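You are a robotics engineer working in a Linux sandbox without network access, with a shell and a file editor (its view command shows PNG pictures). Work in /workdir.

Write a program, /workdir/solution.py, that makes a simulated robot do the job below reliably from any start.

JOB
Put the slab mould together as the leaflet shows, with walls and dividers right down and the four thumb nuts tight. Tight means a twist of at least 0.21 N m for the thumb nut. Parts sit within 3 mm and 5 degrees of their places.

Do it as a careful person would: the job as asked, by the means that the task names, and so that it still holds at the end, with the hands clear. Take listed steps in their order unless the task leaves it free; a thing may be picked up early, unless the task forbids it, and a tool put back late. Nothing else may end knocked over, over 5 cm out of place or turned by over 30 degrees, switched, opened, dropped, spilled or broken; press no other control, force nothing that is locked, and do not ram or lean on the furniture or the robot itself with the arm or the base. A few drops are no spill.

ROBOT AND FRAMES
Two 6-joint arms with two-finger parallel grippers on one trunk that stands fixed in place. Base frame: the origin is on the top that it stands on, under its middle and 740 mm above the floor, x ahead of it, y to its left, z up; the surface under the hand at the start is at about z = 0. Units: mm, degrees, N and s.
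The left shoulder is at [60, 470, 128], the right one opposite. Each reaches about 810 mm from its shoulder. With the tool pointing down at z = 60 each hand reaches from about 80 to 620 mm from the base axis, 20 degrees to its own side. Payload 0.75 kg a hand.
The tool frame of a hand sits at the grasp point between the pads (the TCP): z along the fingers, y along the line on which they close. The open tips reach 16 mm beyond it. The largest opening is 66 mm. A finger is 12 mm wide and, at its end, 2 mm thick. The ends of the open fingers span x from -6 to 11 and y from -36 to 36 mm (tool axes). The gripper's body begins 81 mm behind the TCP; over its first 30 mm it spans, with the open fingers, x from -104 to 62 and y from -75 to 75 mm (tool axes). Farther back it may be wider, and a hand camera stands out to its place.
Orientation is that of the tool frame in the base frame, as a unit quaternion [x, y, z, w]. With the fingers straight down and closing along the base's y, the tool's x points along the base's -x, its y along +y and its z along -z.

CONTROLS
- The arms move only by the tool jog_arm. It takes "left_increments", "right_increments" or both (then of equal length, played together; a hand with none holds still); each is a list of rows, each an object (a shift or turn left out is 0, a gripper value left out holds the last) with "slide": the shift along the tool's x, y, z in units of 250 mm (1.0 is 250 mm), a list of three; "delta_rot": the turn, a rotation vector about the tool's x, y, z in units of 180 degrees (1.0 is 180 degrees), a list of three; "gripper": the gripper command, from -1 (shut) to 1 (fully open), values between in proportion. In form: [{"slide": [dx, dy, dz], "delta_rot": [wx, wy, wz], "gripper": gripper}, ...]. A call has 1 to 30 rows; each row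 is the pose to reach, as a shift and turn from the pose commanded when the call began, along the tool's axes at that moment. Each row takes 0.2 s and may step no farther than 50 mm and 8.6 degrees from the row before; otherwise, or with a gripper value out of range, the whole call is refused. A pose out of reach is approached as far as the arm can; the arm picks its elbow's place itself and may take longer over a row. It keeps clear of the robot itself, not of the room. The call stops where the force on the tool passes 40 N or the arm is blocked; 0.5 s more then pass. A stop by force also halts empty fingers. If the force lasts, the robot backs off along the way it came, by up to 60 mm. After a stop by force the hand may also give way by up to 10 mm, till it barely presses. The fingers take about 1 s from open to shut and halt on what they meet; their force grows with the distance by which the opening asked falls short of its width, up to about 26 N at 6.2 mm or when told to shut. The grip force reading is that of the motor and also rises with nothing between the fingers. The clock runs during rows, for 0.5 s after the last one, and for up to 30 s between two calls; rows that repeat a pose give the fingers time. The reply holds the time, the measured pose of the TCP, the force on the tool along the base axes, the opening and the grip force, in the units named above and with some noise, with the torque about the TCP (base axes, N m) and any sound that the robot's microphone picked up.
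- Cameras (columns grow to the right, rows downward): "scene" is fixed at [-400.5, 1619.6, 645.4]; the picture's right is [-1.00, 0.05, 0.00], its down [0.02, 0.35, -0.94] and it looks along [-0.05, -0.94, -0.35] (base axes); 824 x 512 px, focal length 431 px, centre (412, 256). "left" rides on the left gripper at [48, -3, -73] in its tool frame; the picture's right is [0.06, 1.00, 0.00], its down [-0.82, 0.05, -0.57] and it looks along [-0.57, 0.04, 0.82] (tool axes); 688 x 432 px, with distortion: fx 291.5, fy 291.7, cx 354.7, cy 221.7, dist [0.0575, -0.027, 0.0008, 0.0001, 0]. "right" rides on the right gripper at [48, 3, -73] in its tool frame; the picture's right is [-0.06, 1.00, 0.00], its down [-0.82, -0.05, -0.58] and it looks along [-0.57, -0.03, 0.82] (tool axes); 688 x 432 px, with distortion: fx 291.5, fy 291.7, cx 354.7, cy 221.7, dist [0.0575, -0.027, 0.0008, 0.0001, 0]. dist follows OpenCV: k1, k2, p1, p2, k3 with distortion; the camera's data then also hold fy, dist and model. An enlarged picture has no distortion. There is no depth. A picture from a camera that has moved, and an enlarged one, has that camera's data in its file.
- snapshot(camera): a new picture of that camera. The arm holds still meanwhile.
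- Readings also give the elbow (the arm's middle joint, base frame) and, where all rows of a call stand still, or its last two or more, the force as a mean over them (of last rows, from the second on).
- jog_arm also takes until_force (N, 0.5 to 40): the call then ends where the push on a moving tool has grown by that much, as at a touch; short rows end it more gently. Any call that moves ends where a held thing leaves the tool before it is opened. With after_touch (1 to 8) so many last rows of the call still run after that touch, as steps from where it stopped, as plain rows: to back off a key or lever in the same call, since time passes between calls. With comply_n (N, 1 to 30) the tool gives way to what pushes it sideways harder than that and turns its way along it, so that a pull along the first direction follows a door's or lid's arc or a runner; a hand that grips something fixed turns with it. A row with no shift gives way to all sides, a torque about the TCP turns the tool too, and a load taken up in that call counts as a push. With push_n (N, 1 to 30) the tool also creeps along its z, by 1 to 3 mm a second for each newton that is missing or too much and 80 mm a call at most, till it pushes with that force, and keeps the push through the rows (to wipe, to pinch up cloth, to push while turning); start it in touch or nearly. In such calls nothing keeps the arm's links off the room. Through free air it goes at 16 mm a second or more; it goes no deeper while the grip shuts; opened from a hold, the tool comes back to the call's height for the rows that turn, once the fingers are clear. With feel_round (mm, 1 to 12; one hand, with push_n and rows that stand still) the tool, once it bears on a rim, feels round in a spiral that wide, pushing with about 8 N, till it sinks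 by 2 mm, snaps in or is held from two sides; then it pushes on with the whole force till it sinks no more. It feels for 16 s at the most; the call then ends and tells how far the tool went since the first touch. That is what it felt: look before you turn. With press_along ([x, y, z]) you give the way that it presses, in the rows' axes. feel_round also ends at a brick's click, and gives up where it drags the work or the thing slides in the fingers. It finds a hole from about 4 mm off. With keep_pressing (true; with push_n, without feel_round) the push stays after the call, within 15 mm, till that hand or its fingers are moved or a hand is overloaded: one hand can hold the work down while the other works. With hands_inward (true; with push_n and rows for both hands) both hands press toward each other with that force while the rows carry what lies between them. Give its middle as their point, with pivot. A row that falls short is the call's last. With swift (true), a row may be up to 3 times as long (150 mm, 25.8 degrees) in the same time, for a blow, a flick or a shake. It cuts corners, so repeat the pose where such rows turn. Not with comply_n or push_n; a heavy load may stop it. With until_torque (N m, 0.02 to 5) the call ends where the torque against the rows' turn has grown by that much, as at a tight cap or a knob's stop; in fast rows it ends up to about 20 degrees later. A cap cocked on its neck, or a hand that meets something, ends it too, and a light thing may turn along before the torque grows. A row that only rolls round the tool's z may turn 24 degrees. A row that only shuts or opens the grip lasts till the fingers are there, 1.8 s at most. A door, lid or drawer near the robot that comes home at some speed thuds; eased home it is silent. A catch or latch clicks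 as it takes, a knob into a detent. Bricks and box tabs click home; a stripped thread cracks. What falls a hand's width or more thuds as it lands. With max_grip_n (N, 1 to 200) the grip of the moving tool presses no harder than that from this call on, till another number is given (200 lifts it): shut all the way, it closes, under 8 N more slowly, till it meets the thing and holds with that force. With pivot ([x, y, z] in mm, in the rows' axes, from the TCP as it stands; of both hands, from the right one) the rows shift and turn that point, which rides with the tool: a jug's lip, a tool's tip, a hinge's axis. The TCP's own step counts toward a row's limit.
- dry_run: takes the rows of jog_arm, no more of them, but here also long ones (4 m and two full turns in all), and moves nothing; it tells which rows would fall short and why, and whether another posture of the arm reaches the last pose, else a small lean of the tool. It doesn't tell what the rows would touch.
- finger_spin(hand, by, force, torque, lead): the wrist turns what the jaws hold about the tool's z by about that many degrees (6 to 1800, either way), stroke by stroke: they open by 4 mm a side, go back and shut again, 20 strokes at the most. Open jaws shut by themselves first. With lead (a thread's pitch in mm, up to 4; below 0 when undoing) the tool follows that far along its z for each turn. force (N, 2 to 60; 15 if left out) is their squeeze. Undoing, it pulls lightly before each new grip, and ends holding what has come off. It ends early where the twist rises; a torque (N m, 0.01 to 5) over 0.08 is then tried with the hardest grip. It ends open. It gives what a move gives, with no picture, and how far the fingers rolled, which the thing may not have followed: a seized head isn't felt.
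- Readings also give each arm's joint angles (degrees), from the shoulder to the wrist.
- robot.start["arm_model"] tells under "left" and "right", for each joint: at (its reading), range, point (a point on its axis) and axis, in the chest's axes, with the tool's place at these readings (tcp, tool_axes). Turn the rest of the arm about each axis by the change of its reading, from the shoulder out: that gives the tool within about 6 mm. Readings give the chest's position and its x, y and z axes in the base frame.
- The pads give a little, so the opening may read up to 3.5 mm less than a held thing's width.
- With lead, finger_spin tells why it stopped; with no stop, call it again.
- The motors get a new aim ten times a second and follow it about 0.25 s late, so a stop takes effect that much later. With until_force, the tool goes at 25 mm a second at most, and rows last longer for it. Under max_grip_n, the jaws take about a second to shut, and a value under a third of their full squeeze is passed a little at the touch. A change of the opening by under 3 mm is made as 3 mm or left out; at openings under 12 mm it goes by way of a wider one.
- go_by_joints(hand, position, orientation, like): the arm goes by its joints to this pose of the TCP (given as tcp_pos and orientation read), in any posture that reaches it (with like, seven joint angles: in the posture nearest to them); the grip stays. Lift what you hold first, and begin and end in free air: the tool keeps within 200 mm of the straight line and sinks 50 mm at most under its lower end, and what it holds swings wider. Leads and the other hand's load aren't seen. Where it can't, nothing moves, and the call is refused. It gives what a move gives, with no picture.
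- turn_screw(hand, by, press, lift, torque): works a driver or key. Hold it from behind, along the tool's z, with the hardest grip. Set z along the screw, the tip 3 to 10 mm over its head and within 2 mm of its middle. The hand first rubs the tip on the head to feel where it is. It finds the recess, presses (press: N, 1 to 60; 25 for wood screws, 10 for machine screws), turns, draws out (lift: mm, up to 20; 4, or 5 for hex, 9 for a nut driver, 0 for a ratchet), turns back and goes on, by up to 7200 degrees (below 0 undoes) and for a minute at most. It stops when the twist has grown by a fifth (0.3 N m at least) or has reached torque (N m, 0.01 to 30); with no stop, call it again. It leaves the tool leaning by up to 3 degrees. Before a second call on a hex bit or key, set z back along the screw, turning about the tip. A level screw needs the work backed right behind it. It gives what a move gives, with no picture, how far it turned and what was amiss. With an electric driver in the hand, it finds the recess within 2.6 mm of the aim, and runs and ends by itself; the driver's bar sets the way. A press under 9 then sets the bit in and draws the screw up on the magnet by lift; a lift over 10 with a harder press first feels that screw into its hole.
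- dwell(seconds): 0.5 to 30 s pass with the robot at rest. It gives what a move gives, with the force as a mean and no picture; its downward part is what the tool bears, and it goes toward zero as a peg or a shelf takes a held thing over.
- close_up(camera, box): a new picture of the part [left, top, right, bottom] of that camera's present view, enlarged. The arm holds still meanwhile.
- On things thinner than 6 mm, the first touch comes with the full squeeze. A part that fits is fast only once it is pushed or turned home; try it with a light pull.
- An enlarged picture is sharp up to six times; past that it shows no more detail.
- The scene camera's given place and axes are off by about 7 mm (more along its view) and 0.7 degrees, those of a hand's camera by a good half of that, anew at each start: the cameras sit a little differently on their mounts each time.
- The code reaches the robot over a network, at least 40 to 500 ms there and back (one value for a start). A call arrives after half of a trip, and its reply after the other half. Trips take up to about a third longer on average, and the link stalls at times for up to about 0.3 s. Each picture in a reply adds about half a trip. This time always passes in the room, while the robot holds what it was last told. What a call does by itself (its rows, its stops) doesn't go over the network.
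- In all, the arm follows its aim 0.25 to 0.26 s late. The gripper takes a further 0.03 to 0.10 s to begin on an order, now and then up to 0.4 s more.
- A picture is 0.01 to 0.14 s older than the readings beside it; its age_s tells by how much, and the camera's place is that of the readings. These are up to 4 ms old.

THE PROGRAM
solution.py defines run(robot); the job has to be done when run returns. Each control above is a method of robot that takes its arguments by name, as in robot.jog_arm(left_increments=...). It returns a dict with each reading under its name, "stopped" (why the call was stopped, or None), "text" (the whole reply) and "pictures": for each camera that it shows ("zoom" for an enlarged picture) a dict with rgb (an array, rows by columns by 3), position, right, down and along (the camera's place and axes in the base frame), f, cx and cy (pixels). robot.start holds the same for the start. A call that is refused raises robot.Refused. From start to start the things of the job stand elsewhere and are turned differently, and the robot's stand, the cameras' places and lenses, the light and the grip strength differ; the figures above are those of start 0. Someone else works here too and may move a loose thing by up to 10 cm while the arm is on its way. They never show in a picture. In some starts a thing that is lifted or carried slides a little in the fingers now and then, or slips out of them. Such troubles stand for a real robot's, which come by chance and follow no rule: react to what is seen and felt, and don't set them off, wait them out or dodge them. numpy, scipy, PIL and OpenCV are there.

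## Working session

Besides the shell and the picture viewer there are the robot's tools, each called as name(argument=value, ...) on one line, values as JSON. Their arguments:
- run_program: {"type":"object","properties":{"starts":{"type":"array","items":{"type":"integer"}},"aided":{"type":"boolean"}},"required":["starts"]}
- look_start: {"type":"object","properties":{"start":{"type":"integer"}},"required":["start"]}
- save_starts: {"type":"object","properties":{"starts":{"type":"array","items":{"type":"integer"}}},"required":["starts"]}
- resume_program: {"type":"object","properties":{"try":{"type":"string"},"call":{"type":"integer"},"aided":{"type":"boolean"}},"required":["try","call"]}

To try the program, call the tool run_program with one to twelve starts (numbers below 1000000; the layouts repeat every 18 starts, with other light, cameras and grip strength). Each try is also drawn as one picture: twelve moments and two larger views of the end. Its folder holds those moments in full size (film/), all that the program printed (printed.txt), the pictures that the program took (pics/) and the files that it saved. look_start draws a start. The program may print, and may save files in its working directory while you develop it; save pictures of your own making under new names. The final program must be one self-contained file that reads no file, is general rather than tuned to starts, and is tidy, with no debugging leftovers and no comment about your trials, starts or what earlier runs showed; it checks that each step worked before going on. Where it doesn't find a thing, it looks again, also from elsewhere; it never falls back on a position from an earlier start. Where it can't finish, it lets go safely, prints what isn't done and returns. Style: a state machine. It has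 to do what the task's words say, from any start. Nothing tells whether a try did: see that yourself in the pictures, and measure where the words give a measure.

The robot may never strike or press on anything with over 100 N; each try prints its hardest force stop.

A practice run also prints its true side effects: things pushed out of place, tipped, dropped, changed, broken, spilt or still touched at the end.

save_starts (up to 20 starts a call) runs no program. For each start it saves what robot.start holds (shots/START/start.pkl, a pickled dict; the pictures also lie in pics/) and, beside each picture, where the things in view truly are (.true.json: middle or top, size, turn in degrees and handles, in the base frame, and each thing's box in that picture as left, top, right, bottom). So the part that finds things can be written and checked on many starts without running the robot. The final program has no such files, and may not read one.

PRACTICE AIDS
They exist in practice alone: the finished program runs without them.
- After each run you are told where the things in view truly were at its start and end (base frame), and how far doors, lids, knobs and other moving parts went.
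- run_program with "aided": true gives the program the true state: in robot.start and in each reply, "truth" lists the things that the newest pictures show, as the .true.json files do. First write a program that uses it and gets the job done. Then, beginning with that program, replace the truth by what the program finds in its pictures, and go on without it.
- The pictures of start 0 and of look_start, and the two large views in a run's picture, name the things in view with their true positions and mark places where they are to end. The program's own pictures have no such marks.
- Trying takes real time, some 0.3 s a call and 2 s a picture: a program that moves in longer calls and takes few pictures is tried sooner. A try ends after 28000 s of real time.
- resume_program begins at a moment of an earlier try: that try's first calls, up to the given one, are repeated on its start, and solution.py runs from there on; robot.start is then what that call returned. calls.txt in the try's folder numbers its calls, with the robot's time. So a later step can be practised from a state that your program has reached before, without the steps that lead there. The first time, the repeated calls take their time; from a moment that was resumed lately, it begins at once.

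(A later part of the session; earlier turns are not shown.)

```bash
cd /workdir; cat src/a_head.py src/b_shapes.py src/d_arm.py
```

```text
"""Puts the slab mould together: side walls, end walls, long dividers, short dividers, nuts.

Every part is located by fitting its outline to the hand cameras' pictures. While one hand
sets a part in, the other one watches and tells how far the part is from its place.
Lengths are in mm, angles in degrees; a pose is a 4 x 4 matrix.
"""
import itertools
from collections import Counter
from contextlib import suppress
from dataclasses import dataclass
from operator import itemgetter

import cv2
import numpy as np

cv2.setNumThreads(1)

# ---------------------------------------------------------------------------- poses

X, Y, Z = np.eye(3)
DEG = np.pi / 180
inv = np.linalg.inv
norm = np.linalg.norm
first = itemgetter(0)


def unit(v):
    v = np.asarray(v, float)
    return v / np.maximum(norm(v, axis=-1, keepdims=True), 1e-12)


def rot(vector):
    """The rotation matrix of a rotation vector."""
    return cv2.Rodrigues(np.asarray(vector, float) * DEG)[0]


def turn_y(angle):
    c, s = np.cos(angle * DEG), np.sin(angle * DEG)
    return np.array([[c, 0, s], [0, 1, 0], [-s, 0, c]])


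def turn_z(angle):
    c, s = np.cos(angle * DEG), np.sin(angle * DEG)
    return np.array([[c, -s, 0], [s, c, 0], [0, 0, 1]])


def rotvec(matrix):
    """The rotation vector of a rotation matrix or a pose."""
    r = matrix[:3, :3]
    if np.trace(r) > 2.9999:
        return np.array([r[2, 1] - r[1, 2], r[0, 2] - r[2, 0], r[1, 0] - r[0, 1]]) / 2 / DEG
    return cv2.Rodrigues(np.ascontiguousarray(r))[0].ravel() / DEG


def quat_matrix(quaternion):
    x, y, z, w = unit(quaternion)
    return rot(unit([x, y, z]) * 2 * np.arctan2(norm([x, y, z]), w) / DEG)


def pose(position=(0, 0, 0), rotation=None):
    result = np.eye(4)
    result[:3, 3] = position
    if rotation is not None:
        result[:3, :3] = rotation
    return result


def apply(frame, points):
    return np.asarray(points, float) @ frame[:3, :3].T + frame[:3, 3]


def nudged(frame, step):
    """The pose shifted by step[:3] and turned about its own origin by step[3:] (base axes)."""
    return pose(frame[:3, 3] + step[:3], rot(step[3:]) @ frame[:3, :3])


def difference(frame, origin):
    """The step that nudges origin onto frame."""
    return np.r_[frame[:3, 3] - origin[:3, 3], rotvec(frame[:3, :3] @ origin[:3, :3].T)]


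def raised(frame, height):
    return pose(Z * height) @ frame


def at_height(frame, height):
    return raised(frame, height - frame[2, 3])


def heading(vector):
    return np.arctan2(vector[1], vector[0]) / DEG


def wrap(angle, period=360):
    return (angle + period / 2) % period - period / 2


def angle_between(a, b):
    return np.arccos(np.clip(unit(a) @ unit(b), -1, 1)) / DEG


def flat_pose(x, y, z, yaw):
    return pose((x, y, z), rot(Z * yaw))


def hand_axes(yaw, pitch=0.0):
    """Fingers down and the camera facing along yaw; pitch swings the fingers that way."""
    return rot(Z * yaw) @ rot(-Y * pitch) @ np.diag([-1.0, 1.0, -1.0])


# ---------------------------------------------------------------------------- the parts

class Shape:
    """Points along the edges of a solid, and boxes that tell what the solid hides."""

    def __init__(self, name, size, bevel=0.0, roughness=0.0):
        self.name, self.size, self.bevel, self.roughness = name, np.array(size, float), bevel, roughness
        self.rows = np.zeros((0, 16))
        self.boxes = np.zeros((0, 2, 3))

    def _add(self, points, tangents, faces, widths, radius):
        count = len(points)
        columns = [points, tangents, *faces, widths, [radius], np.arange(count)[:, None] - count // 2]
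        rows = np.hstack([np.broadcast_to(c, (count, np.shape(c)[-1])) for c in columns])
        self.rows = np.vstack([self.rows, rows])

    def edge(self, a, b, faces, widths, radius=None):
        """A straight edge between two faces, given by their normals and widths."""
        a, b = np.array(a, float), np.array(b, float)
        half = max(int(norm(b - a) / 2 - 1.2), 0)
        points = (a + b) / 2 + np.arange(-half, half + 1)[:, None] * unit(b - a)
        if radius is None:
            radius = self.bevel
            points = points - radius * (faces[0] + faces[1]) / (1 + faces[0] @ faces[1])
        self._add(points, unit(b - a), faces, widths, radius)

    def rod(self, x, y, low, high, radius):
        """The two flanks of an upright cylinder."""
        for a, b in ((low, high), (high, low)):
            self.edge((x, y, a), (x, y, b), (0 * Z, 0 * Z), (99, 99), radius)

    def rim(self, centre, radius, face, widths, hole=False):
        """A circular edge of a level face."""
        angles = np.linspace(0, 2 * np.pi, int(2 * np.pi * radius), endpoint=False)
        out = np.c_[np.cos(angles), np.sin(angles), 0 * angles]
        self._add(centre + radius * out, np.cross(Z, out), (face, -out if hole else out), widths, 0)

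    def prism(self, outline, axes, low, high):
        """An anticlockwise outline in the first two axes, drawn out along the third."""
        corners = np.array(outline, float) @ np.array(axes[:2])
        along, depth = axes[2], high - low
        sides = np.roll(corners, -1, 0) - corners
        normals, lengths = unit(np.cross(sides, along)), norm(sides, axis=1)
        for i, corner in enumerate(corners):
            for level, face in ((low, -along), (high, along)):
                start = corner + level * along
                self.edge(start, start + sides[i], (normals[i], face), (depth, abs(normals[i]) @ self.size))
            if np.cross(sides[i - 1], sides[i]) @ along > 0:
                self.edge(corner + low * along, corner + high * along,
                          (normals[i - 1], normals[i]), (lengths[i - 1], lengths[i]))

    def corners(self, margin=0.0):
        return np.array(list(itertools.product((-1, 1), repeat=3))) * (self.size / 2 + margin)

    def box(self, low, high):
        self.boxes = np.vstack([self.boxes, np.sort([low, high], axis=0)[None]])


def notched_plate(name, size, notches, depth, facing, chamfer=0.0):
    """A plate with notches (middle, width) cut into its side that faces along `facing`."""
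    shape = Shape(name, size, bevel=0.5)
    axes = (X, facing, np.cross(X, facing))
    a, b, c = (abs(axis) @ shape.size / 2 for axis in axes)
    cuts = [a] + [m + s * w / 2 for m, w in sorted(notches, reverse=True) for s in (1, -1)] + [-a]
    outline = [(-a, chamfer - b), (chamfer - a, -b), (a - chamfer, -b), (a, chamfer - b)]
    for right, left in zip(cuts[::2], cuts[1::2]):
        outline += [(right, b - depth)] if right < a else []
        outline += [(right, b - chamfer), (right - chamfer, b), (left + chamfer, b), (left, b - chamfer)]
        outline += [(left, b - depth)] if left > -a else []
        shape.box(np.dot((left, -b, -c), axes), np.dot((right, b, c), axes))
    shape.box(np.dot((-a, -b, -c), axes), np.dot((a, b - depth, c), axes))
    shape.prism(list(dict.fromkeys(outline)), axes, -c, c)
    return shape


STAND_TOP, FLOOR, WALL_TOP, STUD_TOP = 12.0, 20.0, 70.0, 82.0
STUDS = [np.array([x, y, STUD_TOP]) for x in (-119.4, 119.4) for y in (-75.7, 75.7)]


def base_shape():
    shape = Shape("base", (280, 190, FLOOR), bevel=1.5)
    shape.prism([(-140, -95), (140, -95), (140, 95), (-140, 95)], (X, Y, Z), 0, FLOOR)
    shape.box((-140, -95, 0), (140, 95, FLOOR))
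    for x, y, top in STUDS:
        shape.rod(x, y, FLOOR, top - 2, 3.0)
        shape.rim((x, y, top), 2.0, Z, (4, 2))
        shape.box((x - 2, y - 2, FLOOR), (x + 2, y + 2, top - 1))
    return shape


BASE = base_shape()
SIDE_WALL = notched_plate("side wall", (256.4, 16, 50), [(-103.7, 13.4), (-33, 5.4), (33, 5.4), (103.7, 13.4)], 4, Y)
END_WALL = notched_plate("end wall", (142, 12, 50), [(-23, 5.4), (23, 5.4)], 4, Y)
LONG_DIVIDER = notched_plate("long divider", (202, 4, 62), [(-33, 5.4), (33, 5.4)], 31.4, Z, chamfer=2)
SHORT_DIVIDER = notched_plate("short divider", (142, 4, 62), [(-23, 5.4), (23, 5.4)], 31.4, -Z, chamfer=2)
for hole_x in (-119.4, 119.4):
    SIDE_WALL.rim((hole_x, 0, 25), 3.7, Z, (5, 50), hole=True)


def nut_shape():
    """A thumb nut, boss down."""
    shape = Shape("thumb nut", (28, 28, 18), roughness=0.3)
    for radius, low, high, widths in ((13.7, -2, 9, (10, 11)), (9.5, -9, -2, (5, 7))):
        shape.rod(0, 0, low - 2, high + 2, radius)
        shape.rim((0, 0, low), radius, -Z, widths)
        for angle in (22.5, 45, 67.5):
            x, y = radius * np.cos(angle * DEG), radius * np.sin(angle * DEG)
            shape.box((-x, -y, low), (x, y, high))
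    shape.rim((0, 0, 9), 13.7, Z, (10, 11))
    shape.rim((0, 0, 9), 3.2, Z, (10, 9), hole=True)
    shape.rim((0, 0, -9), 4.3, -Z, (5, 9), hole=True)
    return shape


def leaflet_shape():
    """The front of the leaflet, which leans back from its lower edge."""
    shape = Shape("leaflet", (193, 420, 265), roughness=0.5)
    corners = [(193, -210, 265), (0, -210, 0), (0, 210, 0), (193, 210, 265)]
    for a, b in zip(corners, corners[1:]):
        shape.edge(a, b, (0 * Z, 0 * Z), (99, 99), 0)
    return shape


NUT, LEAFLET = nut_shape(), leaflet_shape()
PLATES = (SIDE_WALL, END_WALL, LONG_DIVIDER, SHORT_DIVIDER)
STAND_BOXES = np.array([[(-60, -115, 0), (60, 115, STAND_TOP)],
                        [(-56, -65, 0), (-40, 115, 26)], [(40, -65, 0), (56, 115, 26)]])
MOULD_BOXES = np.array([[(-143, -98, 0), (143, 98, FLOOR)], [(-135, -91, 0), (135, 91, 88)]])


def box_gaps(points, frame, boxes):
    """How far each point lies outside the nearest of the boxes that stand in this frame."""
    local = apply(inv(frame), points)[:, None]
    return np.maximum(boxes[:, 0] - local, local - boxes[:, 1]).max(axis=2).min(axis=1)


def finger_shape(opening):
    """The outlines of the two fingers as their own camera sees them, in the tool frame."""
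    shape = Shape("fingers", (1, 1, 1))
    for side in (1, -1):
        far, tip, near, back, root = ((x, side * (opening / 2 + y), z) for x, y, z in FINGER)
        for a, b in ((far, tip), (tip, near), (back, root)):
            shape.edge(a, b, (0 * Z, 0 * Z), (99, 99), 0)
    return shape


FINGER = ((-21.65, 5.5, -40), (-1.75, -0.07, 15), (8.35, -0.07, 15), (8.35, 1.67, 15), (16.45, 19.1, -25))


class Body:
    """Shapes that move as one: parts holds each shape with its pose in the body's frame."""

    def __init__(self, frame, *shapes):
        self.pose = self.seat = frame
        self.parts = [(shape, np.eye(4)) for shape in shapes]


# ---------------------------------------------------------------------------- the arms

FULL_OPENING = 66.0
TOUCH = 22.0
JOINT_PLAY = np.array([0.28, 1.45, 0.95, 0.32, 0.55, 0.38])
PINCH = np.array([2.5, 0.0, 8.0])
HAND_BALLS = np.array([
    (0, 0, -5, 24), (0, 30, -45, 32), (0, -30, -45, 32), (0, 42, -98, 38), (0, -42, -98, 38),
    (45, 0, -88, 27), (-42, 0, -105, 36), (-76, 0, -108, 34), (0, 0, -145, 45), (0, 0, -200, 45)], float)


class Trouble(Exception):
    """A step did not work."""


class Lost(Trouble):
    """The pictures do not show a thing where it should be."""


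class Slipped(Trouble):
    """A part has left the fingers."""


class Blocked(Trouble):
    """There is no free way to a pose."""


@dataclass
class Load:
    """A part in a hand, with its pose in the tool frame and the hand's pose when it was taken."""
    shape: Shape
    grip: np.ndarray
    source: np.ndarray = None


class Linkage:
    """An arm's geometry, and the errors by which its hand lies off its joint readings."""

    # Joint offsets, shift of the foot, sag of three joints, shift and tilt of the tool.
    ERROR_SPREAD = np.array([1, .5, .4, 2.5, 1.3, 2.5, 3.5, 3.5, 1.2, .4, .4, .2, .4, .4, .6, .2, .2])

    def __init__(self, model, chest):
        used = [0, 1, 3, 4, 5, 6]
        points = np.array(model["point"])[used]
        self.limits = np.array(model["range"])[used]
        self.mirror = np.sign(model["axis"][0][2])
        self.shoulder = points[1] + np.round(chest)
        upper = points[2] - points[1]
        self.upper, self.fore = norm(upper), norm(points[4] - points[2])
        self.hand = norm(model["tcp"] - points[4])
        self.crank = angle_between(upper, Z) * np.sign(upper @ np.cross(model["axis"][1], Z)) - model["at"][1]
        self.errors = np.zeros(len(self.ERROR_SPREAD))

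    def elbow(self, q):
        return self.shoulder + self.upper * (turn_z(self.mirror * q[0]) @ turn_y(q[1] + self.crank))[:, 2]

    def forward(self, q):
        """The tool pose that the robot reads at these joint angles."""
        fore = turn_z(self.mirror * q[0]) @ turn_y(q[1] + q[2])
        tool = fore @ turn_z(self.mirror * q[3]) @ turn_y(q[4]) @ turn_z(self.mirror * q[5])
        return pose(self.elbow(q) + self.fore * fore[:, 2] + self.hand * tool[:, 2], tool)

    def wrist(self, frame):
        return frame[:3, 3] - self.hand * frame[:3, 2]

    def stretch(self, frame):
        """How far the wrist is from being out of reach."""
        return self.upper + self.fore - norm(self.wrist(frame) - self.shoulder)

    def backward(self, frame):
        way = self.wrist(frame) - self.shoulder
        cosine = (way @ way - self.upper ** 2 - self.fore ** 2) / (2 * self.upper * self.fore)
        bend = np.arccos(np.clip(cosine, -1, 1))
        lean = angle_between(way, Z) - np.arctan2(self.fore * np.sin(bend), self.upper + self.fore * np.cos(bend)) / DEG
        r = (turn_z(heading(way)) @ turn_y(lean + bend / DEG)).T @ frame[:3, :3]
        return np.array([self.mirror * heading(way), lean - self.crank, bend / DEG + self.crank,
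                         self.mirror * heading(r[:, 2]), angle_between(r[:, 2], Z),
                         self.mirror * heading(r[2] * (-1, 1, 0))])

    def _bent(self, q, errors):
        slopes = np.sin(np.array([q[1] + self.crank, q[1] + q[2], q[1] + q[2] + q[4]]) * DEG)
        levers = np.cumsum((slopes * (self.upper, self.fore, self.hand))[::-1])[::-1] / 400
        result = errors[:6].copy()
        result[[1, 2, 4]] += errors[9:12] * levers
        return result

    def true_pose(self, q, errors=None):
        errors = self.errors if errors is None else errors
        tool = pose(errors[12:15], rot([*errors[15:17], 0]))
        return pose(errors[6:9]) @ self.forward(q + self._bent(q, errors)) @ tool

    def joints(self, frame):
        """The joint readings at which the hand truly has this pose."""
        tool = pose(self.errors[12:15], rot([*self.errors[15:17], 0]))
        q = self.backward(pose(-self.errors[6:9]) @ frame @ inv(tool))
        return q - self._bent(q, self.errors)

    def allows(self, q, margin=4):
        inside = np.all((q > self.limits[:, 0] + margin) & (q < self.limits[:, 1] - margin))
        return inside and q[2] > self.crank + 6 + margin and q[4] > 8 + margin

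    def strain(self, frame):
        """0 for a comfortable pose, more near the arm's limits, infinite beyond them."""
        if self.stretch(frame) < 3:
            return np.inf
        q = self.joints(frame)
        if not self.allows(q, 7):
            return np.inf
        excess = [(45 - q[2]) / 8, (35 - q[4]) / 12, (q[4] - 110) / 8, (abs(q[5]) - 150) / 12, (q[2] - 140) / 12]
        return float(np.sum(np.maximum(excess, 0) ** 2))

    def balls(self, frame):
        """Balls (x, y, z, radius) that fill the hand and the forearm."""
        wrist, elbow = self.wrist(frame), self.elbow(self.backward(frame))
        forearm = wrist + np.linspace(0.15, 1, 6)[:, None] * (elbow - wrist)
        return np.vstack([np.c_[apply(frame, HAND_BALLS[:, :3]), HAND_BALLS[:, 3]], np.c_[forearm, np.full(6, 42)]])

    def route(self, start, goal):
        """Poses along the straight way of the joints, eased in and out."""
        a, b = self.joints(start), self.joints(goal)
        way = difference(goal, start)
        count = int(max(norm(way[:3]) / 32, norm(way[3:]) / 6, abs(b - a).max() / 12)) + 2
        share = np.linspace(0, 1, count + 1)[1:]
        return [self.true_pose(a + t * (b - a)) for t in share - 0.05 * np.sin(2 * np.pi * share)]


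class Arm:
    """One arm: moves to true poses in spite of its joints' friction, and takes pictures."""

    def __init__(self, robot, side):
        self.robot, self.side, self.partner = robot, side, None
        self.links = Linkage(robot.start["arm_model"][side], robot.start["chest position"])
        self.read(robot.start)
        self.aim = self.q.copy()
        self.rest_lag = np.zeros(6)
        picture = robot.start["pictures"][side]
        axes = np.array([picture["right"], picture["down"], picture["along"]]).T
        self.eye = inv(self.links.forward(self.q)) @ pose(picture["position"], rot(rotvec(axes)))
        self.nominal_eye, self.lens = self.eye, View(picture, self.eye)
        self.sign = np.sign(self.links.shoulder[1])
        self.park = pose((290, self.sign * 350, 230), hand_axes(-self.sign * 30))
        self.load = None

    def take(self, reply):
        self.read(reply)
        self.partner.read(reply)

    def read(self, reply):
        side = self.side
        self.q = self.links.backward(pose(reply[side + "_tcp_pos"], quat_matrix(reply[side + "_orientation"])))
        self.force = np.array(reply[side + "_contact_force"])
        self.torque = np.array(reply[side + "_wrist_torque"])
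        self.opening = reply[side + "_gripper_width"]

    @property
    def pose(self):
        return self.links.true_pose(self.q)

    def tucked(self, frame):
        """The pose with the same bearing from the shoulder, but drawn in as far as the parking pose."""
        q = self.links.joints(self.park)
        q[[0, 5]] = self.links.joints(frame)[[0, 5]]
        return self.links.true_pose(q)

    def resume(self, reply, aims):
        """Takes over after the robot has ended a call early and moved the commanded pose to the tool."""
        if "on the row's line" in reply["text"]:
            line = np.vstack([np.linspace(a, b, 12) for a, b in zip(aims, aims[1:])])
            here, frames = self.links.forward(self.q), [self.links.forward(aim) for aim in line]
            self.aim = line[np.argmin([norm((frame - here)[:3, 3]) for frame in frames])]
        else:
            self.rest_lag = np.array([0, -0.3, 0, 0, 0, 0.0])
            self.aim = self.q + self.rest_lag

    def play(self, aims, opening=None, **options):
        """Commands these joint angles row by row; tells whether all rows were played."""
        while len(aims):
            start = inv(self.links.forward(self.aim))
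            rows, last, played = [], np.eye(4), [self.aim]
            while len(aims) and len(rows) < 30:
                reached, relative = aims[0], start @ self.links.forward(aims[0])
                step = inv(last) @ relative
                rolls_only = np.array_equal(reached[:5], played[-1][:5])
                excess = max(norm(step[:3, 3]) / 46, norm(rotvec(step)) / (23 if rolls_only else 8.3))
                if excess > 1:
                    reached = played[-1] + (reached - played[-1]) / (int(excess) + 1.5)
                    relative = start @ self.links.forward(reached)
                else:
                    aims = aims[1:]
                rows.append({"slide": (relative[:3, 3] / 250).tolist(), "delta_rot": (rotvec(relative) / 180).tolist()})
                if opening is not None:
                    rows[-1]["gripper"] = 2 * min(opening / FULL_OPENING, 1) - 1
                played.append(reached)
                last = relative
                if norm(rotvec(relative)) > 155:
                    break
            reply = self.robot.jog_arm(**{self.side + "_increments": rows}, **options)
            self.aim = played[-1]
            self.take(reply)
            if reply["stopped"] or "out of reach" in reply["text"]:
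                self.resume(reply, played)
                if "left the tool" in reply["text"]:
                    raise Slipped("a part slipped out of the fingers")
                return False
        return True

    def follow(self, poses, opening=None, free=True, **options):
        """Moves through true poses; each joint's aim leads by what its friction holds it back."""
        path = np.array([self.q] + [self.links.joints(frame) for frame in poses])
        lag, anchor, aims = self.aim - self.q, self.q.copy(), []
        way = np.zeros(6)
        for q in path[1:]:
            turning = abs(q - anchor) > 0.04
            way = np.where(turning, np.sign(q - anchor), way)
            anchor = np.where(turning, q, anchor)
            aims.append(q + np.where(way == 0, lag, self.rest_lag + way * JOINT_PLAY / 2))
        before = self.q
        arrived = self.play(aims, opening, **options)
        if free:
            if not arrived:
                raise Trouble(f"the {self.side} arm was stopped on its way")
            lag = self.aim - self.q
            sliding = (way != 0) & (abs(self.q - before) > 0.5)
            self.rest_lag += sliding * (lag - way * JOINT_PLAY / 2 - self.rest_lag) / 2
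        return arrived

    def line(self, *goals, step=12.0, opening=None, free=True, **options):
        """Straight moves through the goals."""
        start, poses = self.pose, []
        for goal in goals:
            if not self.links.allows(self.links.joints(goal), 1):
                raise Trouble(f"a pose is out of the {self.side} arm's reach")
            way = difference(goal, start)
            count = int(max(norm(way[:3]) / step, norm(way[3:]) / min(step / 2, 6))) + 1
            poses += [nudged(start, way * (i + 1) / count) for i in range(count)]
            start = goal
        return self.follow(poses, opening, free, **options)

    def swung(self, shift, yaw, point):
        """The hand's pose when the wrist alone shifts a point sideways and turns it about the vertical."""
        frame = self.pose
        wrist = self.links.wrist(frame)
        lever = point - wrist
        miss = np.asarray(shift)[:2] - np.cross(Z * yaw * DEG, lever)[:2]
        turn = rot([-miss[1] / lever[2] / DEG, miss[0] / lever[2] / DEG, yaw])
        return pose(wrist - turn @ wrist, turn) @ frame

    def slopes(self, point):
        """How a tool point shifts, and the hand turns about the vertical, per degree of each joint."""
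        frames = [self.links.true_pose(self.q + 0.1 * step) @ pose(point) for step in np.eye(6)]
        return 10 * np.array([difference(frame, self.pose @ pose(point))[[0, 1, 2, 5]] for frame in frames]).T

    def steer(self, goal, point, lever, within=0.3):
        """Lines a tool point up so that dip() brings it to the goal, and with it the ends of a lever.

        Small steps only make a joint stick and jump, so each correction takes a run-up from one side.
        """
        joints, run_up = [0, 1, 4, 5], np.array([0.4, 0, 0.9, 0.8])
        lag, landings = (self.rest_lag + JOINT_PLAY / 3)[joints], np.ones(4)
        scale = np.array([1, 1, 1, lever * DEG])
        for attempt in range(10):
            slopes = self.slopes(point)[:, joints] * scale[:, None]
            way = difference(goal @ pose(point), self.pose @ pose(point))[[0, 1, 2, 5]] * scale
            step = np.linalg.solve(slopes, way) * (run_up > 0)
            moving = norm(slopes, axis=0) * abs(step) > within + 0.04 * attempt
            if not moving.any():
                break
            aims = np.tile(self.aim, (4, 1))
            aims[:, joints] = np.where(moving, self.q[joints] + step + lag, self.aim[joints])
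            aims[:, joints] -= np.outer((1, 1, 0.4, 0), run_up * moving)
            self.play(list(aims))
            landings += moving
            lag += moving * ((self.aim - self.q)[joints] - lag) / (landings - 0.5)

    def before_dip(self, goal, point, height):
        """The pose from which the shoulder alone lowers a tool point by this height onto the goal."""
        q = self.links.joints(goal)
        radius = norm(apply(goal, point)[:2] - self.links.shoulder[:2])
        return self.links.true_pose(q - np.eye(6)[1] * height / radius / DEG)

    def dip(self, goal, point):
        """Lowers a tool point to the goal's level by the shoulder, which moves smoothly while the rest stays put."""
        depth = apply(self.pose, point)[2] - apply(goal, point)[2]
        end = self.aim.copy()
        end[1] = self.q[1] - depth / self.slopes(point)[2, 1] + self.rest_lag[1] + JOINT_PLAY[1] / 2
        self.play(list(np.linspace(self.aim, end, 4 + int(abs(depth) / 2))[1:]))

    def wiggle(self, point, radius, lever):
        """Circles a point by the wrist alone and keeps up the push; the ends of a lever get their own turn."""
        turns = np.linspace(0, 4 * np.pi, 17)[1:]
        poses = [self.swung(radius * min(t / 5, 1) * np.array([np.cos(t), np.sin(t)]),
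                            0.6 * radius / lever / DEG * np.sin(1.5 * t), point) for t in turns]
        self.follow([*poses, self.pose], free=False)

    def roll(self, angle, step=20.0, **options):
        """Turns the hand about its own axis, clockwise as seen from the wrist, by the last joint alone."""
        turns = np.linspace(0, angle * self.links.mirror, int(abs(angle) / step) + 2)[1:]
        return self.play([self.aim + turn * np.eye(6)[5] for turn in turns], **options)

    def relax(self):
        """Takes the strain off the joints, so that the hand neither creeps on nor leans on anything."""
        self.play([self.q + self.rest_lag])

    def grip(self, opening):
        self.play([self.aim, self.aim], opening)

    def holds(self, shape):
        """Whether the shut fingers stand as far apart as this part is thick."""
        return 0.975 * shape.size[1] - 2.8 < self.opening < shape.size[1] + 1.2

    def finger_cover(self, view):
        """The part of one of this hand's pictures that its own fingers cover."""
        cover = np.zeros_like(view.blind)
        corners = [(-27, 7, -55), *FINGER[1:4], (18, 22, -32), (24, 24, -44), (24, 60, -44), (10, 60, -70)]
        for side in (1, -1):
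            points = np.array([(x, side * (self.opening / 2 + y), z) for x, y, z in corners])
            cv2.fillPoly(cover, [view.project(apply(view.pose @ inv(self.eye), points)).astype(np.int32)], 1)
        return cv2.dilate(cover, np.ones((9, 9), np.uint8))

    def lens_at(self, frame):
        """What the camera would take in with the hand at this pose."""
        self.lens.pose = frame @ self.eye
        self.lens.blind = self.finger_cover(self.lens)
        return self.lens

    def look(self, points=None, most=5.0):
        """A picture, enlarged to hold just these points if any are given."""
        box = None
        if points is not None:
            pixels = self.lens_at(self.pose).project(points)
            low, high, size = np.maximum(pixels.min(0), 0), np.minimum(pixels.max(0), self.lens.size), self.lens.size
            zoom = min(most, *(size / np.maximum(high - low + 16, 1)))
            if zoom > 1.15:
                corner = np.clip((low + high - size / zoom) / 2, 0, size - size / zoom)
                box = [int(v) for v in (*corner, *(corner + size / zoom))]
        reply = self.robot.close_up(camera=self.side, box=box) if box else self.robot.snapshot(camera=self.side)
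        view = View(next(iter(reply["pictures"].values())), self.pose @ self.eye)
        view.blind = self.finger_cover(view)
        return view

    def viewpoint(self, target, yaw, elevation, distance, off_axis=20):
        """The pose from which the camera sees the target that far from its axis, clear of the fingers."""
        sight = self.eye[:3, :3] @ rot(X * off_axis) @ Z
        axes = hand_axes(yaw, 90 - elevation - angle_between(sight, Z))
        return pose(target - axes @ (distance * sight + self.eye[:3, 3]), axes)

    def balls(self, frame, load=None):
        """Balls (x, y, z, radius) that fill the arm and what it carries."""
        load = load or self.load
        if load is None:
            return self.links.balls(frame)
        x, _, z = load.shape.size / 2
        rim = [(u, 0, v) for u in np.linspace(-x, x, 7) for v in (-z, z)]
        return np.vstack([self.links.balls(frame), np.c_[apply(frame @ load.grip, rim), np.full(len(rim), 8)]])

    def blocker(self, frame):
        """The hand as something that hides things from the other camera."""
        shape = Shape("hand", (1, 1, 1))
        half = self.opening / 2
        for side in (1, -1):
            for x0, x1, wide, z0, z1 in ((-7, 12, 8, 17, 2), (-15, 16, 17, 2, -20), (-27, 24, 32, -20, -81)):
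                shape.box((x0, side * (half - 1), z0), (x1, side * (half + wide), z1))
        shape.box((-104, -75, -81), (62, 75, -240))
        return Body(frame, shape)
```

```bash
cd /workdir; cat src/f_room.py src/g_cell.py src/e_survey.py
```

```text
# ---------------------------------------------------------------------------- getting about

CRUISE = 92.0
MAST_RADIUS = 35.0


class Room:
    """What the arms have to keep clear of, and how they get from pose to pose."""

    def __init__(self, robot):
        self.arms = [Arm(robot, side) for side in ("left", "right")]
        self.arms[1].partner, self.arms[0].partner = self.arms
        self.leaflet = None

    def gap(self, balls, others=None):
        """How far these balls stay from the mast, the leaflet and the other balls."""
        centres = balls[:, :3]
        gaps = norm(centres[:, :2], axis=1) - MAST_RADIUS
        if self.leaflet is not None:
            x, y, z = apply(inv(self.leaflet), centres).T
            gaps = np.minimum(gaps, np.max([0.589 * z - 0.808 * x, abs(y) - 215, z - 270], axis=0))
        if others is not None:
            apart = norm(centres[:, None] - others[:, :3], axis=2) - others[:, 3]
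            gaps = np.minimum(gaps, apart.min(axis=1) - 10)
        return (gaps - balls[:, 3]).min()

    @staticmethod
    def lowest(balls):
        return (balls[:, 2] - balls[:, 3]).min()

    def aloft(self, arm, frame, load=None):
        """The pose straight above this one at which the arm clears all that stands on the table."""
        return raised(frame, max(CRUISE + 2 - self.lowest(arm.balls(frame, load)), 0))

    def way(self, arm, start, goal, others):
        """Poses that lead from start to goal clear of everything, or None."""
        margin = min(15, self.gap(arm.balls(start), others) - 3, self.gap(arm.balls(goal)) - 3)
        hump = arm.links.route(start, goal)
        hump = raised(hump[len(hump) // 2], 50)
        out, back = arm.tucked(start), arm.tucked(goal)
        for stops in ([], [hump], [back], [out], [raised(start, 60), raised(goal, 60)], [out, back],
                      [raised(start, 40), out, back, raised(goal, 40)], [out, arm.park, back]):
            if all(np.isfinite(arm.links.strain(stop)) for stop in stops):
                stops = [start, *stops, goal]
                way = [frame for a, b in zip(stops, stops[1:]) for frame in arm.links.route(a, b)]
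                if all(self.gap(balls, others) > margin and self.lowest(balls) > CRUISE - 4
                       for balls in map(arm.balls, way)):
                    return way
        return None

    def rise(self, arm):
        """Lifts the hand clear; where straight up is out of reach, it leans toward its parking pose."""
        high = self.aloft(arm, arm.pose)
        if high[2, 3] > arm.pose[2, 3] + 1:
            lean = difference(arm.park, high)
            goals = (self.aloft(arm, nudged(high, share * lean)) for share in np.arange(0, 1, 0.05))
            arm.line(next((goal for goal in goals if arm.links.allows(arm.links.joints(goal), 1)), arm.park))

    def travel(self, arm, goal, opening=None):
        """Up, across and down to the goal; the other arm makes room if it has to and is free."""
        end, other = self.aloft(arm, goal), arm.partner
        if not arm.links.allows(arm.links.joints(end), 1):
            raise Trouble(f"a pose is out of the {arm.side} arm's reach")
        self.rise(arm)
        start = self.aloft(arm, arm.pose)
        way = self.way(arm, start, end, other.balls(other.pose))
        if way is None and not other.load and norm(difference(other.pose, other.park)) > 30:
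            self.travel(other, other.park)
            way = self.way(arm, start, end, other.balls(other.pose))
        if way is None:
            raise Blocked(f"the {arm.side} arm's way is blocked")
        arm.follow(way, opening)
        if end[2, 3] > goal[2, 3] + 1:
            arm.line(goal)

    def put_back(self, arm):
        """Lowers what the hand holds to where it was taken from, as far as it goes, and lets go of it."""
        hand, foot = arm.load.source, apply(arm.load.grip, -Z * arm.load.shape.size[2] / 2)
        with suppress(Trouble):
            entry = raised(hand, 12 * (arm.load.shape in PLATES))
            self.travel(arm, arm.before_dip(entry, foot, 12))
            arm.steer(entry, foot, arm.load.shape.size[0] / 2)
            arm.dip(entry, foot)
            for _ in range(3):
                if arm.line(hand, step=2.5, free=False, until_force=TOUCH) and (arm.pose - hand)[2, 3] < 5:
                    break
                arm.wiggle(apply(arm.pose, foot), 2.5, arm.load.shape.size[0] / 2)
        arm.grip(arm.opening + 18)
        arm.load = None

    def viewpoints(self, arm, target, yaw, elevation, distances, off_axis, others=None):
        """The poses at these distances from which the arm can look at a point, each with its strain."""
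        for distance in distances:
            frame = arm.viewpoint(target, yaw, elevation, distance, off_axis)
            strain = arm.links.strain(frame)
            if strain < 12:
                balls = arm.balls(frame)
                if self.lowest(balls) > CRUISE + 2 and self.gap(balls, others) > 25:
                    yield strain, frame

    def face(self, arm, target, yaw, elevation, distance, off_axis=20):
        """Brings the camera as near as it can to this bearing, elevation and distance from a point."""
        choices = []
        for turn, tilt, scale in itertools.product((0, 20, -20, 45, -45, 80, -80), (0, 12, -12), (1, 0.85, 1.2)):
            cost = (turn / 25) ** 2 + (tilt / 10) ** 2 + (scale != 1)
            found = self.viewpoints(arm, target, yaw + turn, elevation + tilt, [distance * scale], off_axis)
            choices += [(cost + strain, frame) for strain, frame in found]
        for _, frame in sorted(choices, key=first)[:8]:
            with suppress(Blocked):
                return self.travel(arm, frame, FULL_OPENING)
        raise Trouble(f"the {arm.side} arm has no place to look from")


# ---------------------------------------------------------------------------- the first look round

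SHARED_GROUND = np.array([270.0, 15.0, 0.0])


def survey_base(room, arm, base, sightings):
    """Looks at the base from three sides, and calibrates the arm's camera and joints by it."""
    middle, own = SHARED_GROUND + FLOOR * Z, []
    for yaw, elevation, distance in ((-65, 58, 370), (-25, 66, 300), (-110, 56, 310), (-70, 42, 320), (-45, 50, 380)):
        room.face(arm, middle, arm.sign * yaw, elevation, distance, off_axis=16)
        own.append(Sighting(arm, arm.look(), base))
        if len(own) in (1, 3):
            arm.eye = arm.nominal_eye
            calibrate_eye(arm, [sighting.view for sighting in own])
        if not any(sighting.support > CONFIRMED for sighting in sightings + own):
            views = [sighting.reckoned() for sighting in own]
            base.pose = best_place(views, [base_probe()], SHARED_GROUND, 170, range(0, 180, 5))
        middle = apply(base.pose, Z * FLOOR)
        own[-1].match(12, 4, 60)
        calibrate(sightings + own)
        if len(own) >= 3:
            for sighting in own:
                sighting.match(4, 1, 24)
            if sum(sighting.support > CONFIRMED for sighting in own) >= 3:
                return own
    raise Trouble(f"the {arm.side} hand does not see the base")


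def survey_leaflet(sightings, base):
    """The pose of the leaflet, which stands behind the base in the pictures of it."""
    views = [sighting.reckoned() for sighting in sightings if sighting.body is base]
    coarse = best_place(views, [leaflet_probe()], base.pose[:2, 3] + (250, 0), 130, range(-12, 13, 4))
    leaflet = Body(coarse, LEAFLET)
    fit = Fit(views, [leaflet], {leaflet: standing(coarse, 9, 3)}).run(24)
    return flattened(leaflet.pose) if fit.support(leaflet, least=40) > 0.5 else coarse


def survey_stand(room, arm):
    """Finds the stand on the arm's side; gives its sightings."""
    ground, facing = SHARED_GROUND + (30, 300 * arm.sign, 0), 90 + 90 * arm.sign
    middle, stand, own = ground + 40 * Z, stand_body(np.eye(4)), []
    for yaw, elevation, distance in ((10, 75, 350), (100, 58, 290), (50, 66, 260), (-50, 66, 280), (150, 60, 320)):
        room.face(arm, middle, arm.sign * yaw, elevation, distance, off_axis=16)
        own.append(Sighting(arm, arm.look(), stand))
        views = [sighting.reckoned() for sighting in own]
        stand.pose = closest_place(views, STAND_PROBES, flat_pose(*ground, facing), 190)
        middle = apply(stand.pose, (0, 10, 40))
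        if len(own) >= 3:
            for sighting in own:
                sighting.match(8, 2, 40)
            if sum(sighting.support > CONFIRMED for sighting in own) >= 2:
                return own
    raise Trouble(f"the {arm.side} hand does not see its stand")


def survey(room):
    """Calibrates both arms and finds the leaflet; gives the pose of the base and of each arm's stand."""
    base, stands, sightings = Body(np.eye(4), BASE), {}, []
    for arm in room.arms:
        room.travel(arm, arm.park, FULL_OPENING)
    for arm in room.arms:
        sightings += survey_base(room, arm, base, sightings)
        room.leaflet = survey_leaflet(sightings, base)
        sightings += survey_stand(room, arm)
        stands[arm] = sightings[-1].body
        calibrate(sightings)
    for sighting in sightings:
        sighting.match(2, 0.5, 14)
    calibrate(sightings)
    room.leaflet = survey_leaflet(sightings, base)
    return base.pose, {arm: stand.pose for arm, stand in stands.items()}


def search_for(room, arm, body, probes):
    """Looks round, from several sides, for a thing that somebody has moved."""
    old, views = body.pose, []
    for yaw, elevation, distance in ((-50, 68, 360), (-100, 58, 340), (0, 62, 340), (60, 64, 320)):
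        room.face(arm, old[:3, 3] + 30 * Z, arm.sign * yaw, elevation, distance, off_axis=16)
        views.append(arm.look())
        body.pose = closest_place(views, probes, old, 140)
        fit = Fit(views, [body], {body: standing(body.pose, 6, 2)}).run(24)
        if fit.support(body, least=60) > CONFIRMED:
            return flattened(body.pose)
    body.pose = old
    raise Trouble("a thing that was moved cannot be found")


class Stand:
    """A stand and the plates that are still in it."""

    def __init__(self, frame):
        self.body = stand_body(frame)

    def pose_of(self, shape):
        return self.body.pose @ dict(self.body.parts)[shape]

    def holds(self, shape):
        return shape in dict(self.body.parts)

    def give(self, shape):
        self.body.parts = [part for part in self.body.parts if part[0] is not shape]

    def locate(self, view, shape, slack):
        """The pose of a plate as this view shows it."""
        body, old = self.body, self.body.pose
        reach = np.clip(view.span(self.pose_of(shape)[:3, 3], slack), 12, 70)
        Fit([view], [body], {body: standing(old, slack / 3, slack / 8)}).run(reach)
        plate, rest = Body(self.pose_of(shape), shape), Body(body.pose)
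        rest.parts = [part for part in body.parts if part[0] is not shape]
        spread = spread_of(plate.pose, (1.5, 0.5, 0.3), (0.5, 0.2, 0.3), axes=plate.pose[:3, :3])
        if Fit([view], [plate], {plate: spread}, [rest]).run(12).support(plate, least=25) < CONFIRMED - 0.1:
            body.pose = old
            raise Lost(f"the {shape.name} is not where it was")
        body.pose = flattened(body.pose)
        return plate.pose

    def take_back(self, shape):
        self.body.parts = [part for part in stand_body(None).parts if part[0] is shape or self.holds(part[0])]

    def search(self, room, arm):
        probes = [probe for shape, probe in zip((LONG_DIVIDER, SHORT_DIVIDER), STAND_PROBES) if self.holds(shape)]
        self.body.pose = search_for(room, arm, self.body, probes)


# ---------------------------------------------------------------------------- finding things

CONFIRMED = 0.72
STAND_SLOTS = dict(zip(PLATES, (-44.0, 7.0, 51.0, 91.0)))


def flattened(frame, height=0.0):
    return flat_pose(frame[0, 3], frame[1, 3], height, heading(frame[:3, 0]))


def stand_body(frame):
    body = Body(frame)
    body.parts = [(shape, pose((0, y, STAND_TOP + shape.size[2] / 2))) for shape, y in STAND_SLOTS.items()]
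    return body


def best_place(views, probes, centre, span, yaws, step=10.0):
    """The pose on the table at which marks on a thing meet the colours they expect.

    Each probe is a function of the picture, points at which it should be high and as many at
    which it should be low.
    """
    maps = [[cv2.GaussianBlur(feature(view.image), (0, 0), 2.5) for feature, _, _ in probes] for view in views]
    grid = np.arange(-span, span + 1, step)
    shifts = np.array([(centre[0] + x, centre[1] + y, 0) for x in grid for y in grid])
    best = (-np.inf, None)
    for yaw in yaws:
        score = np.zeros(len(shifts))
        for view, view_maps in zip(views, maps):
            for feature_map, (_, high, low) in zip(view_maps, probes):
                pixels = view.project((shifts[:, None] + np.vstack([high, low]) @ turn_z(yaw).T).reshape(-1, 3))
                u, v = np.clip(pixels, 0, view.size - 1).astype(int).T
                values = np.where(view.shows(pixels), feature_map[v, u], np.nan).reshape(len(shifts), 2, -1)
                score += np.nan_to_num(np.tanh(values[:, 0] - values[:, 1])).mean(axis=1)
        if score.max() > best[0]:
            best = (score.max(), flat_pose(*shifts[score.argmax()], yaw))
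    return best[1]


def closest_place(views, probes, guess, span):
    """The best place within a span and an eighth of a turn of a guess: first coarsely, then finely."""
    coarse = best_place(views, probes, guess[:2, 3], span, heading(guess[:3, 0]) + np.arange(-45, 46, 5))
    return best_place(views, probes, coarse[:2, 3], 24, heading(coarse[:3, 0]) + np.arange(-4, 5), 3)


def greenness(image):
    return np.clip(8 * (image[..., 1] - image[..., ::2].max(axis=2)) / (image[..., 1] + 20), 0, 2)


def orangeness(image):
    return np.clip(8 * ((image[..., 0] - image[..., 2]) / (image[..., 0] + 20) - 0.45), 0, 2)


def paleness(image):
    return 3 * np.log((image[..., 0] + 8) / (image[..., 2] + 8)).clip(-1, -0.05) + np.log(image[..., 0] + 8)


def plate_probe(feature, shape, y):
    """Marks on the upper edge of a plate in a stand, and next to it."""
    half, top = shape.size[0] / 2, STAND_TOP + shape.size[2]
    along = np.linspace(10 - half, half - 10, 6)
    high = [(x, y, top - 6) for x in (*along, *along)] + [(s * (half - 8), y, top - 6) for s in (1, -1, 1, -1)]
    low = [(x, y + side, top + 14) for side in (-22, 22) for x in along]
    low += [(s * (half + beyond), y, top - 6) for beyond in (10, 20) for s in (1, -1)]
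    return feature, np.array(high), np.array(low)


def base_probe():
    """Marks just inside and outside the edge of the base."""
    marks = [((x, s * 95), (0, s)) for x in np.linspace(-120, 120, 7) for s in (1, -1)]
    marks += [((s * 140, y), (s, 0)) for y in np.linspace(-75, 75, 5) for s in (1, -1)]
    edge, out = (np.array(column, float) for column in zip(*marks))
    level = np.full(len(edge), FLOOR)
    return paleness, np.c_[edge - 11 * out, level], np.c_[edge + 14 * out, level]


def leaflet_probe():
    """Marks on the leaning leaflet, and on the table before and beside it."""
    ys = np.linspace(-195, 195, 14)
    high = [(12, y, 16) for y in ys] + [(x, s * 198, 1.37 * x) for x in (15, 40) for s in (1, -1)]
    low = [(-14, y, 0) for y in ys] + [(x, s * 230, 1.37 * x) for x in (15, 40) for s in (1, -1)]
    return paleness, np.array(high), np.array(low)


STAND_PROBES = [plate_probe(greenness, LONG_DIVIDER, STAND_SLOTS[LONG_DIVIDER]),
                plate_probe(orangeness, SHORT_DIVIDER, STAND_SLOTS[SHORT_DIVIDER])]


def calibrate_eye(arm, views):
    """Finds where the camera sits on its hand from the outlines of the open fingers."""
    fingers, found = Body(np.eye(4), finger_shape(FULL_OPENING)), []
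    for view in views:
        frame, blind = view.pose, view.blind
        view.pose, view.blind = arm.eye, np.zeros_like(blind)
        fit = Fit([view], [fingers], {view: spread_of(arm.eye, 4, 0.4)}).run(54)
        found.append((fit.support(fingers), difference(view.pose, arm.eye)))
        view.pose, view.blind = frame, blind
    best = max(support for support, _ in found)
    arm.eye = nudged(arm.eye, np.median([step for support, step in found if support > best - 0.06], axis=0))


class Sighting:
    """One picture of one body: where the camera was in the body's frame, and how surely."""

    def __init__(self, arm, view, body):
        self.arm, self.q, self.view, self.body, self.support = arm, arm.q.copy(), view, body, 0.0

    def reckoned(self):
        """The view, placed where the arm's readings put it."""
        self.view.pose = self.arm.links.true_pose(self.q) @ self.arm.eye
        self.view.blind = self.arm.finger_cover(self.view)
        return self.view

    def match(self, shift, turn, reach):
        """Fits the camera to the picture; edges may slide along themselves, so it starts in several places."""
        view, body, self.support = self.view, self.body, -1
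        for along in (0, 1.5, -1.5, 3, -3):
            view.pose = pose(along * shift * body.pose[:3, 0]) @ self.reckoned().pose
            trial = Fit([view], [body], {view: spread_of(view.pose, shift, turn)}).run(reach).run(14)
            support = trial.support(body, least=60)
            if support > self.support:
                fit, self.support, self.camera = trial, support, inv(body.pose) @ view.pose
            if support > 0.85:
                break
        floor = np.diag([0.35, 0.35, 0.35, 0.1, 0.1, 0.1]) ** 2
        self.weights = np.linalg.cholesky(inv(2 * fit.covariance + floor)).T

    def miss(self, errors, frame):
        return self.weights @ difference(self.arm.links.true_pose(self.q, errors) @ self.arm.eye, frame @ self.camera)


def calibrate(sightings):
    """Finds the arms' errors and the bodies' places on the table that explain the sightings best."""
    sightings = [s for s in sightings if s.support > CONFIRMED]
    arms, bodies = (list(dict.fromkeys(getattr(s, key) for s in sightings)) for key in ("arm", "body"))
    if not sightings:
        return
    size = len(Linkage.ERROR_SPREAD)
    stiffness = np.concatenate([Linkage.ERROR_SPREAD ** -2] * len(arms) + [np.full(3, 1e-6)] * len(bodies))
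    values = np.concatenate([arm.links.errors for arm in arms] +
                            [(*body.pose[:2, 3], heading(body.pose[:3, 0])) for body in bodies])
    for round_ in range(6):
        matrix, vector = np.diag(stiffness), -stiffness * values
        for sighting in sightings:
            own = np.r_[size * arms.index(sighting.arm) + np.arange(size),
                        size * len(arms) + 3 * bodies.index(sighting.body) + np.arange(3)]
            trials = values[own] + np.vstack([np.zeros(len(own)), 0.01 * np.eye(len(own))])
            misses = np.array([sighting.miss(v[:size], flat_pose(v[-3], v[-2], 0, v[-1])) for v in trials])
            slopes = (misses[1:] - misses[0]) * 100
            sighting.error = norm(misses[0])
            trust = 1 / (1 + (sighting.error / 4) ** 2) if round_ else 1
            matrix[np.ix_(own, own)] += trust * slopes @ slopes.T
            vector[own] -= trust * slopes @ misses[0]
        values = values + np.linalg.solve(matrix, vector)
    for i, arm in enumerate(arms):
        arm.links.errors = values[size * i:size * (i + 1)]
    for body, (x, y, yaw) in zip(bodies, values[size * len(arms):].reshape(-1, 3)):
        body.pose = flat_pose(x, y, 0, yaw)
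```

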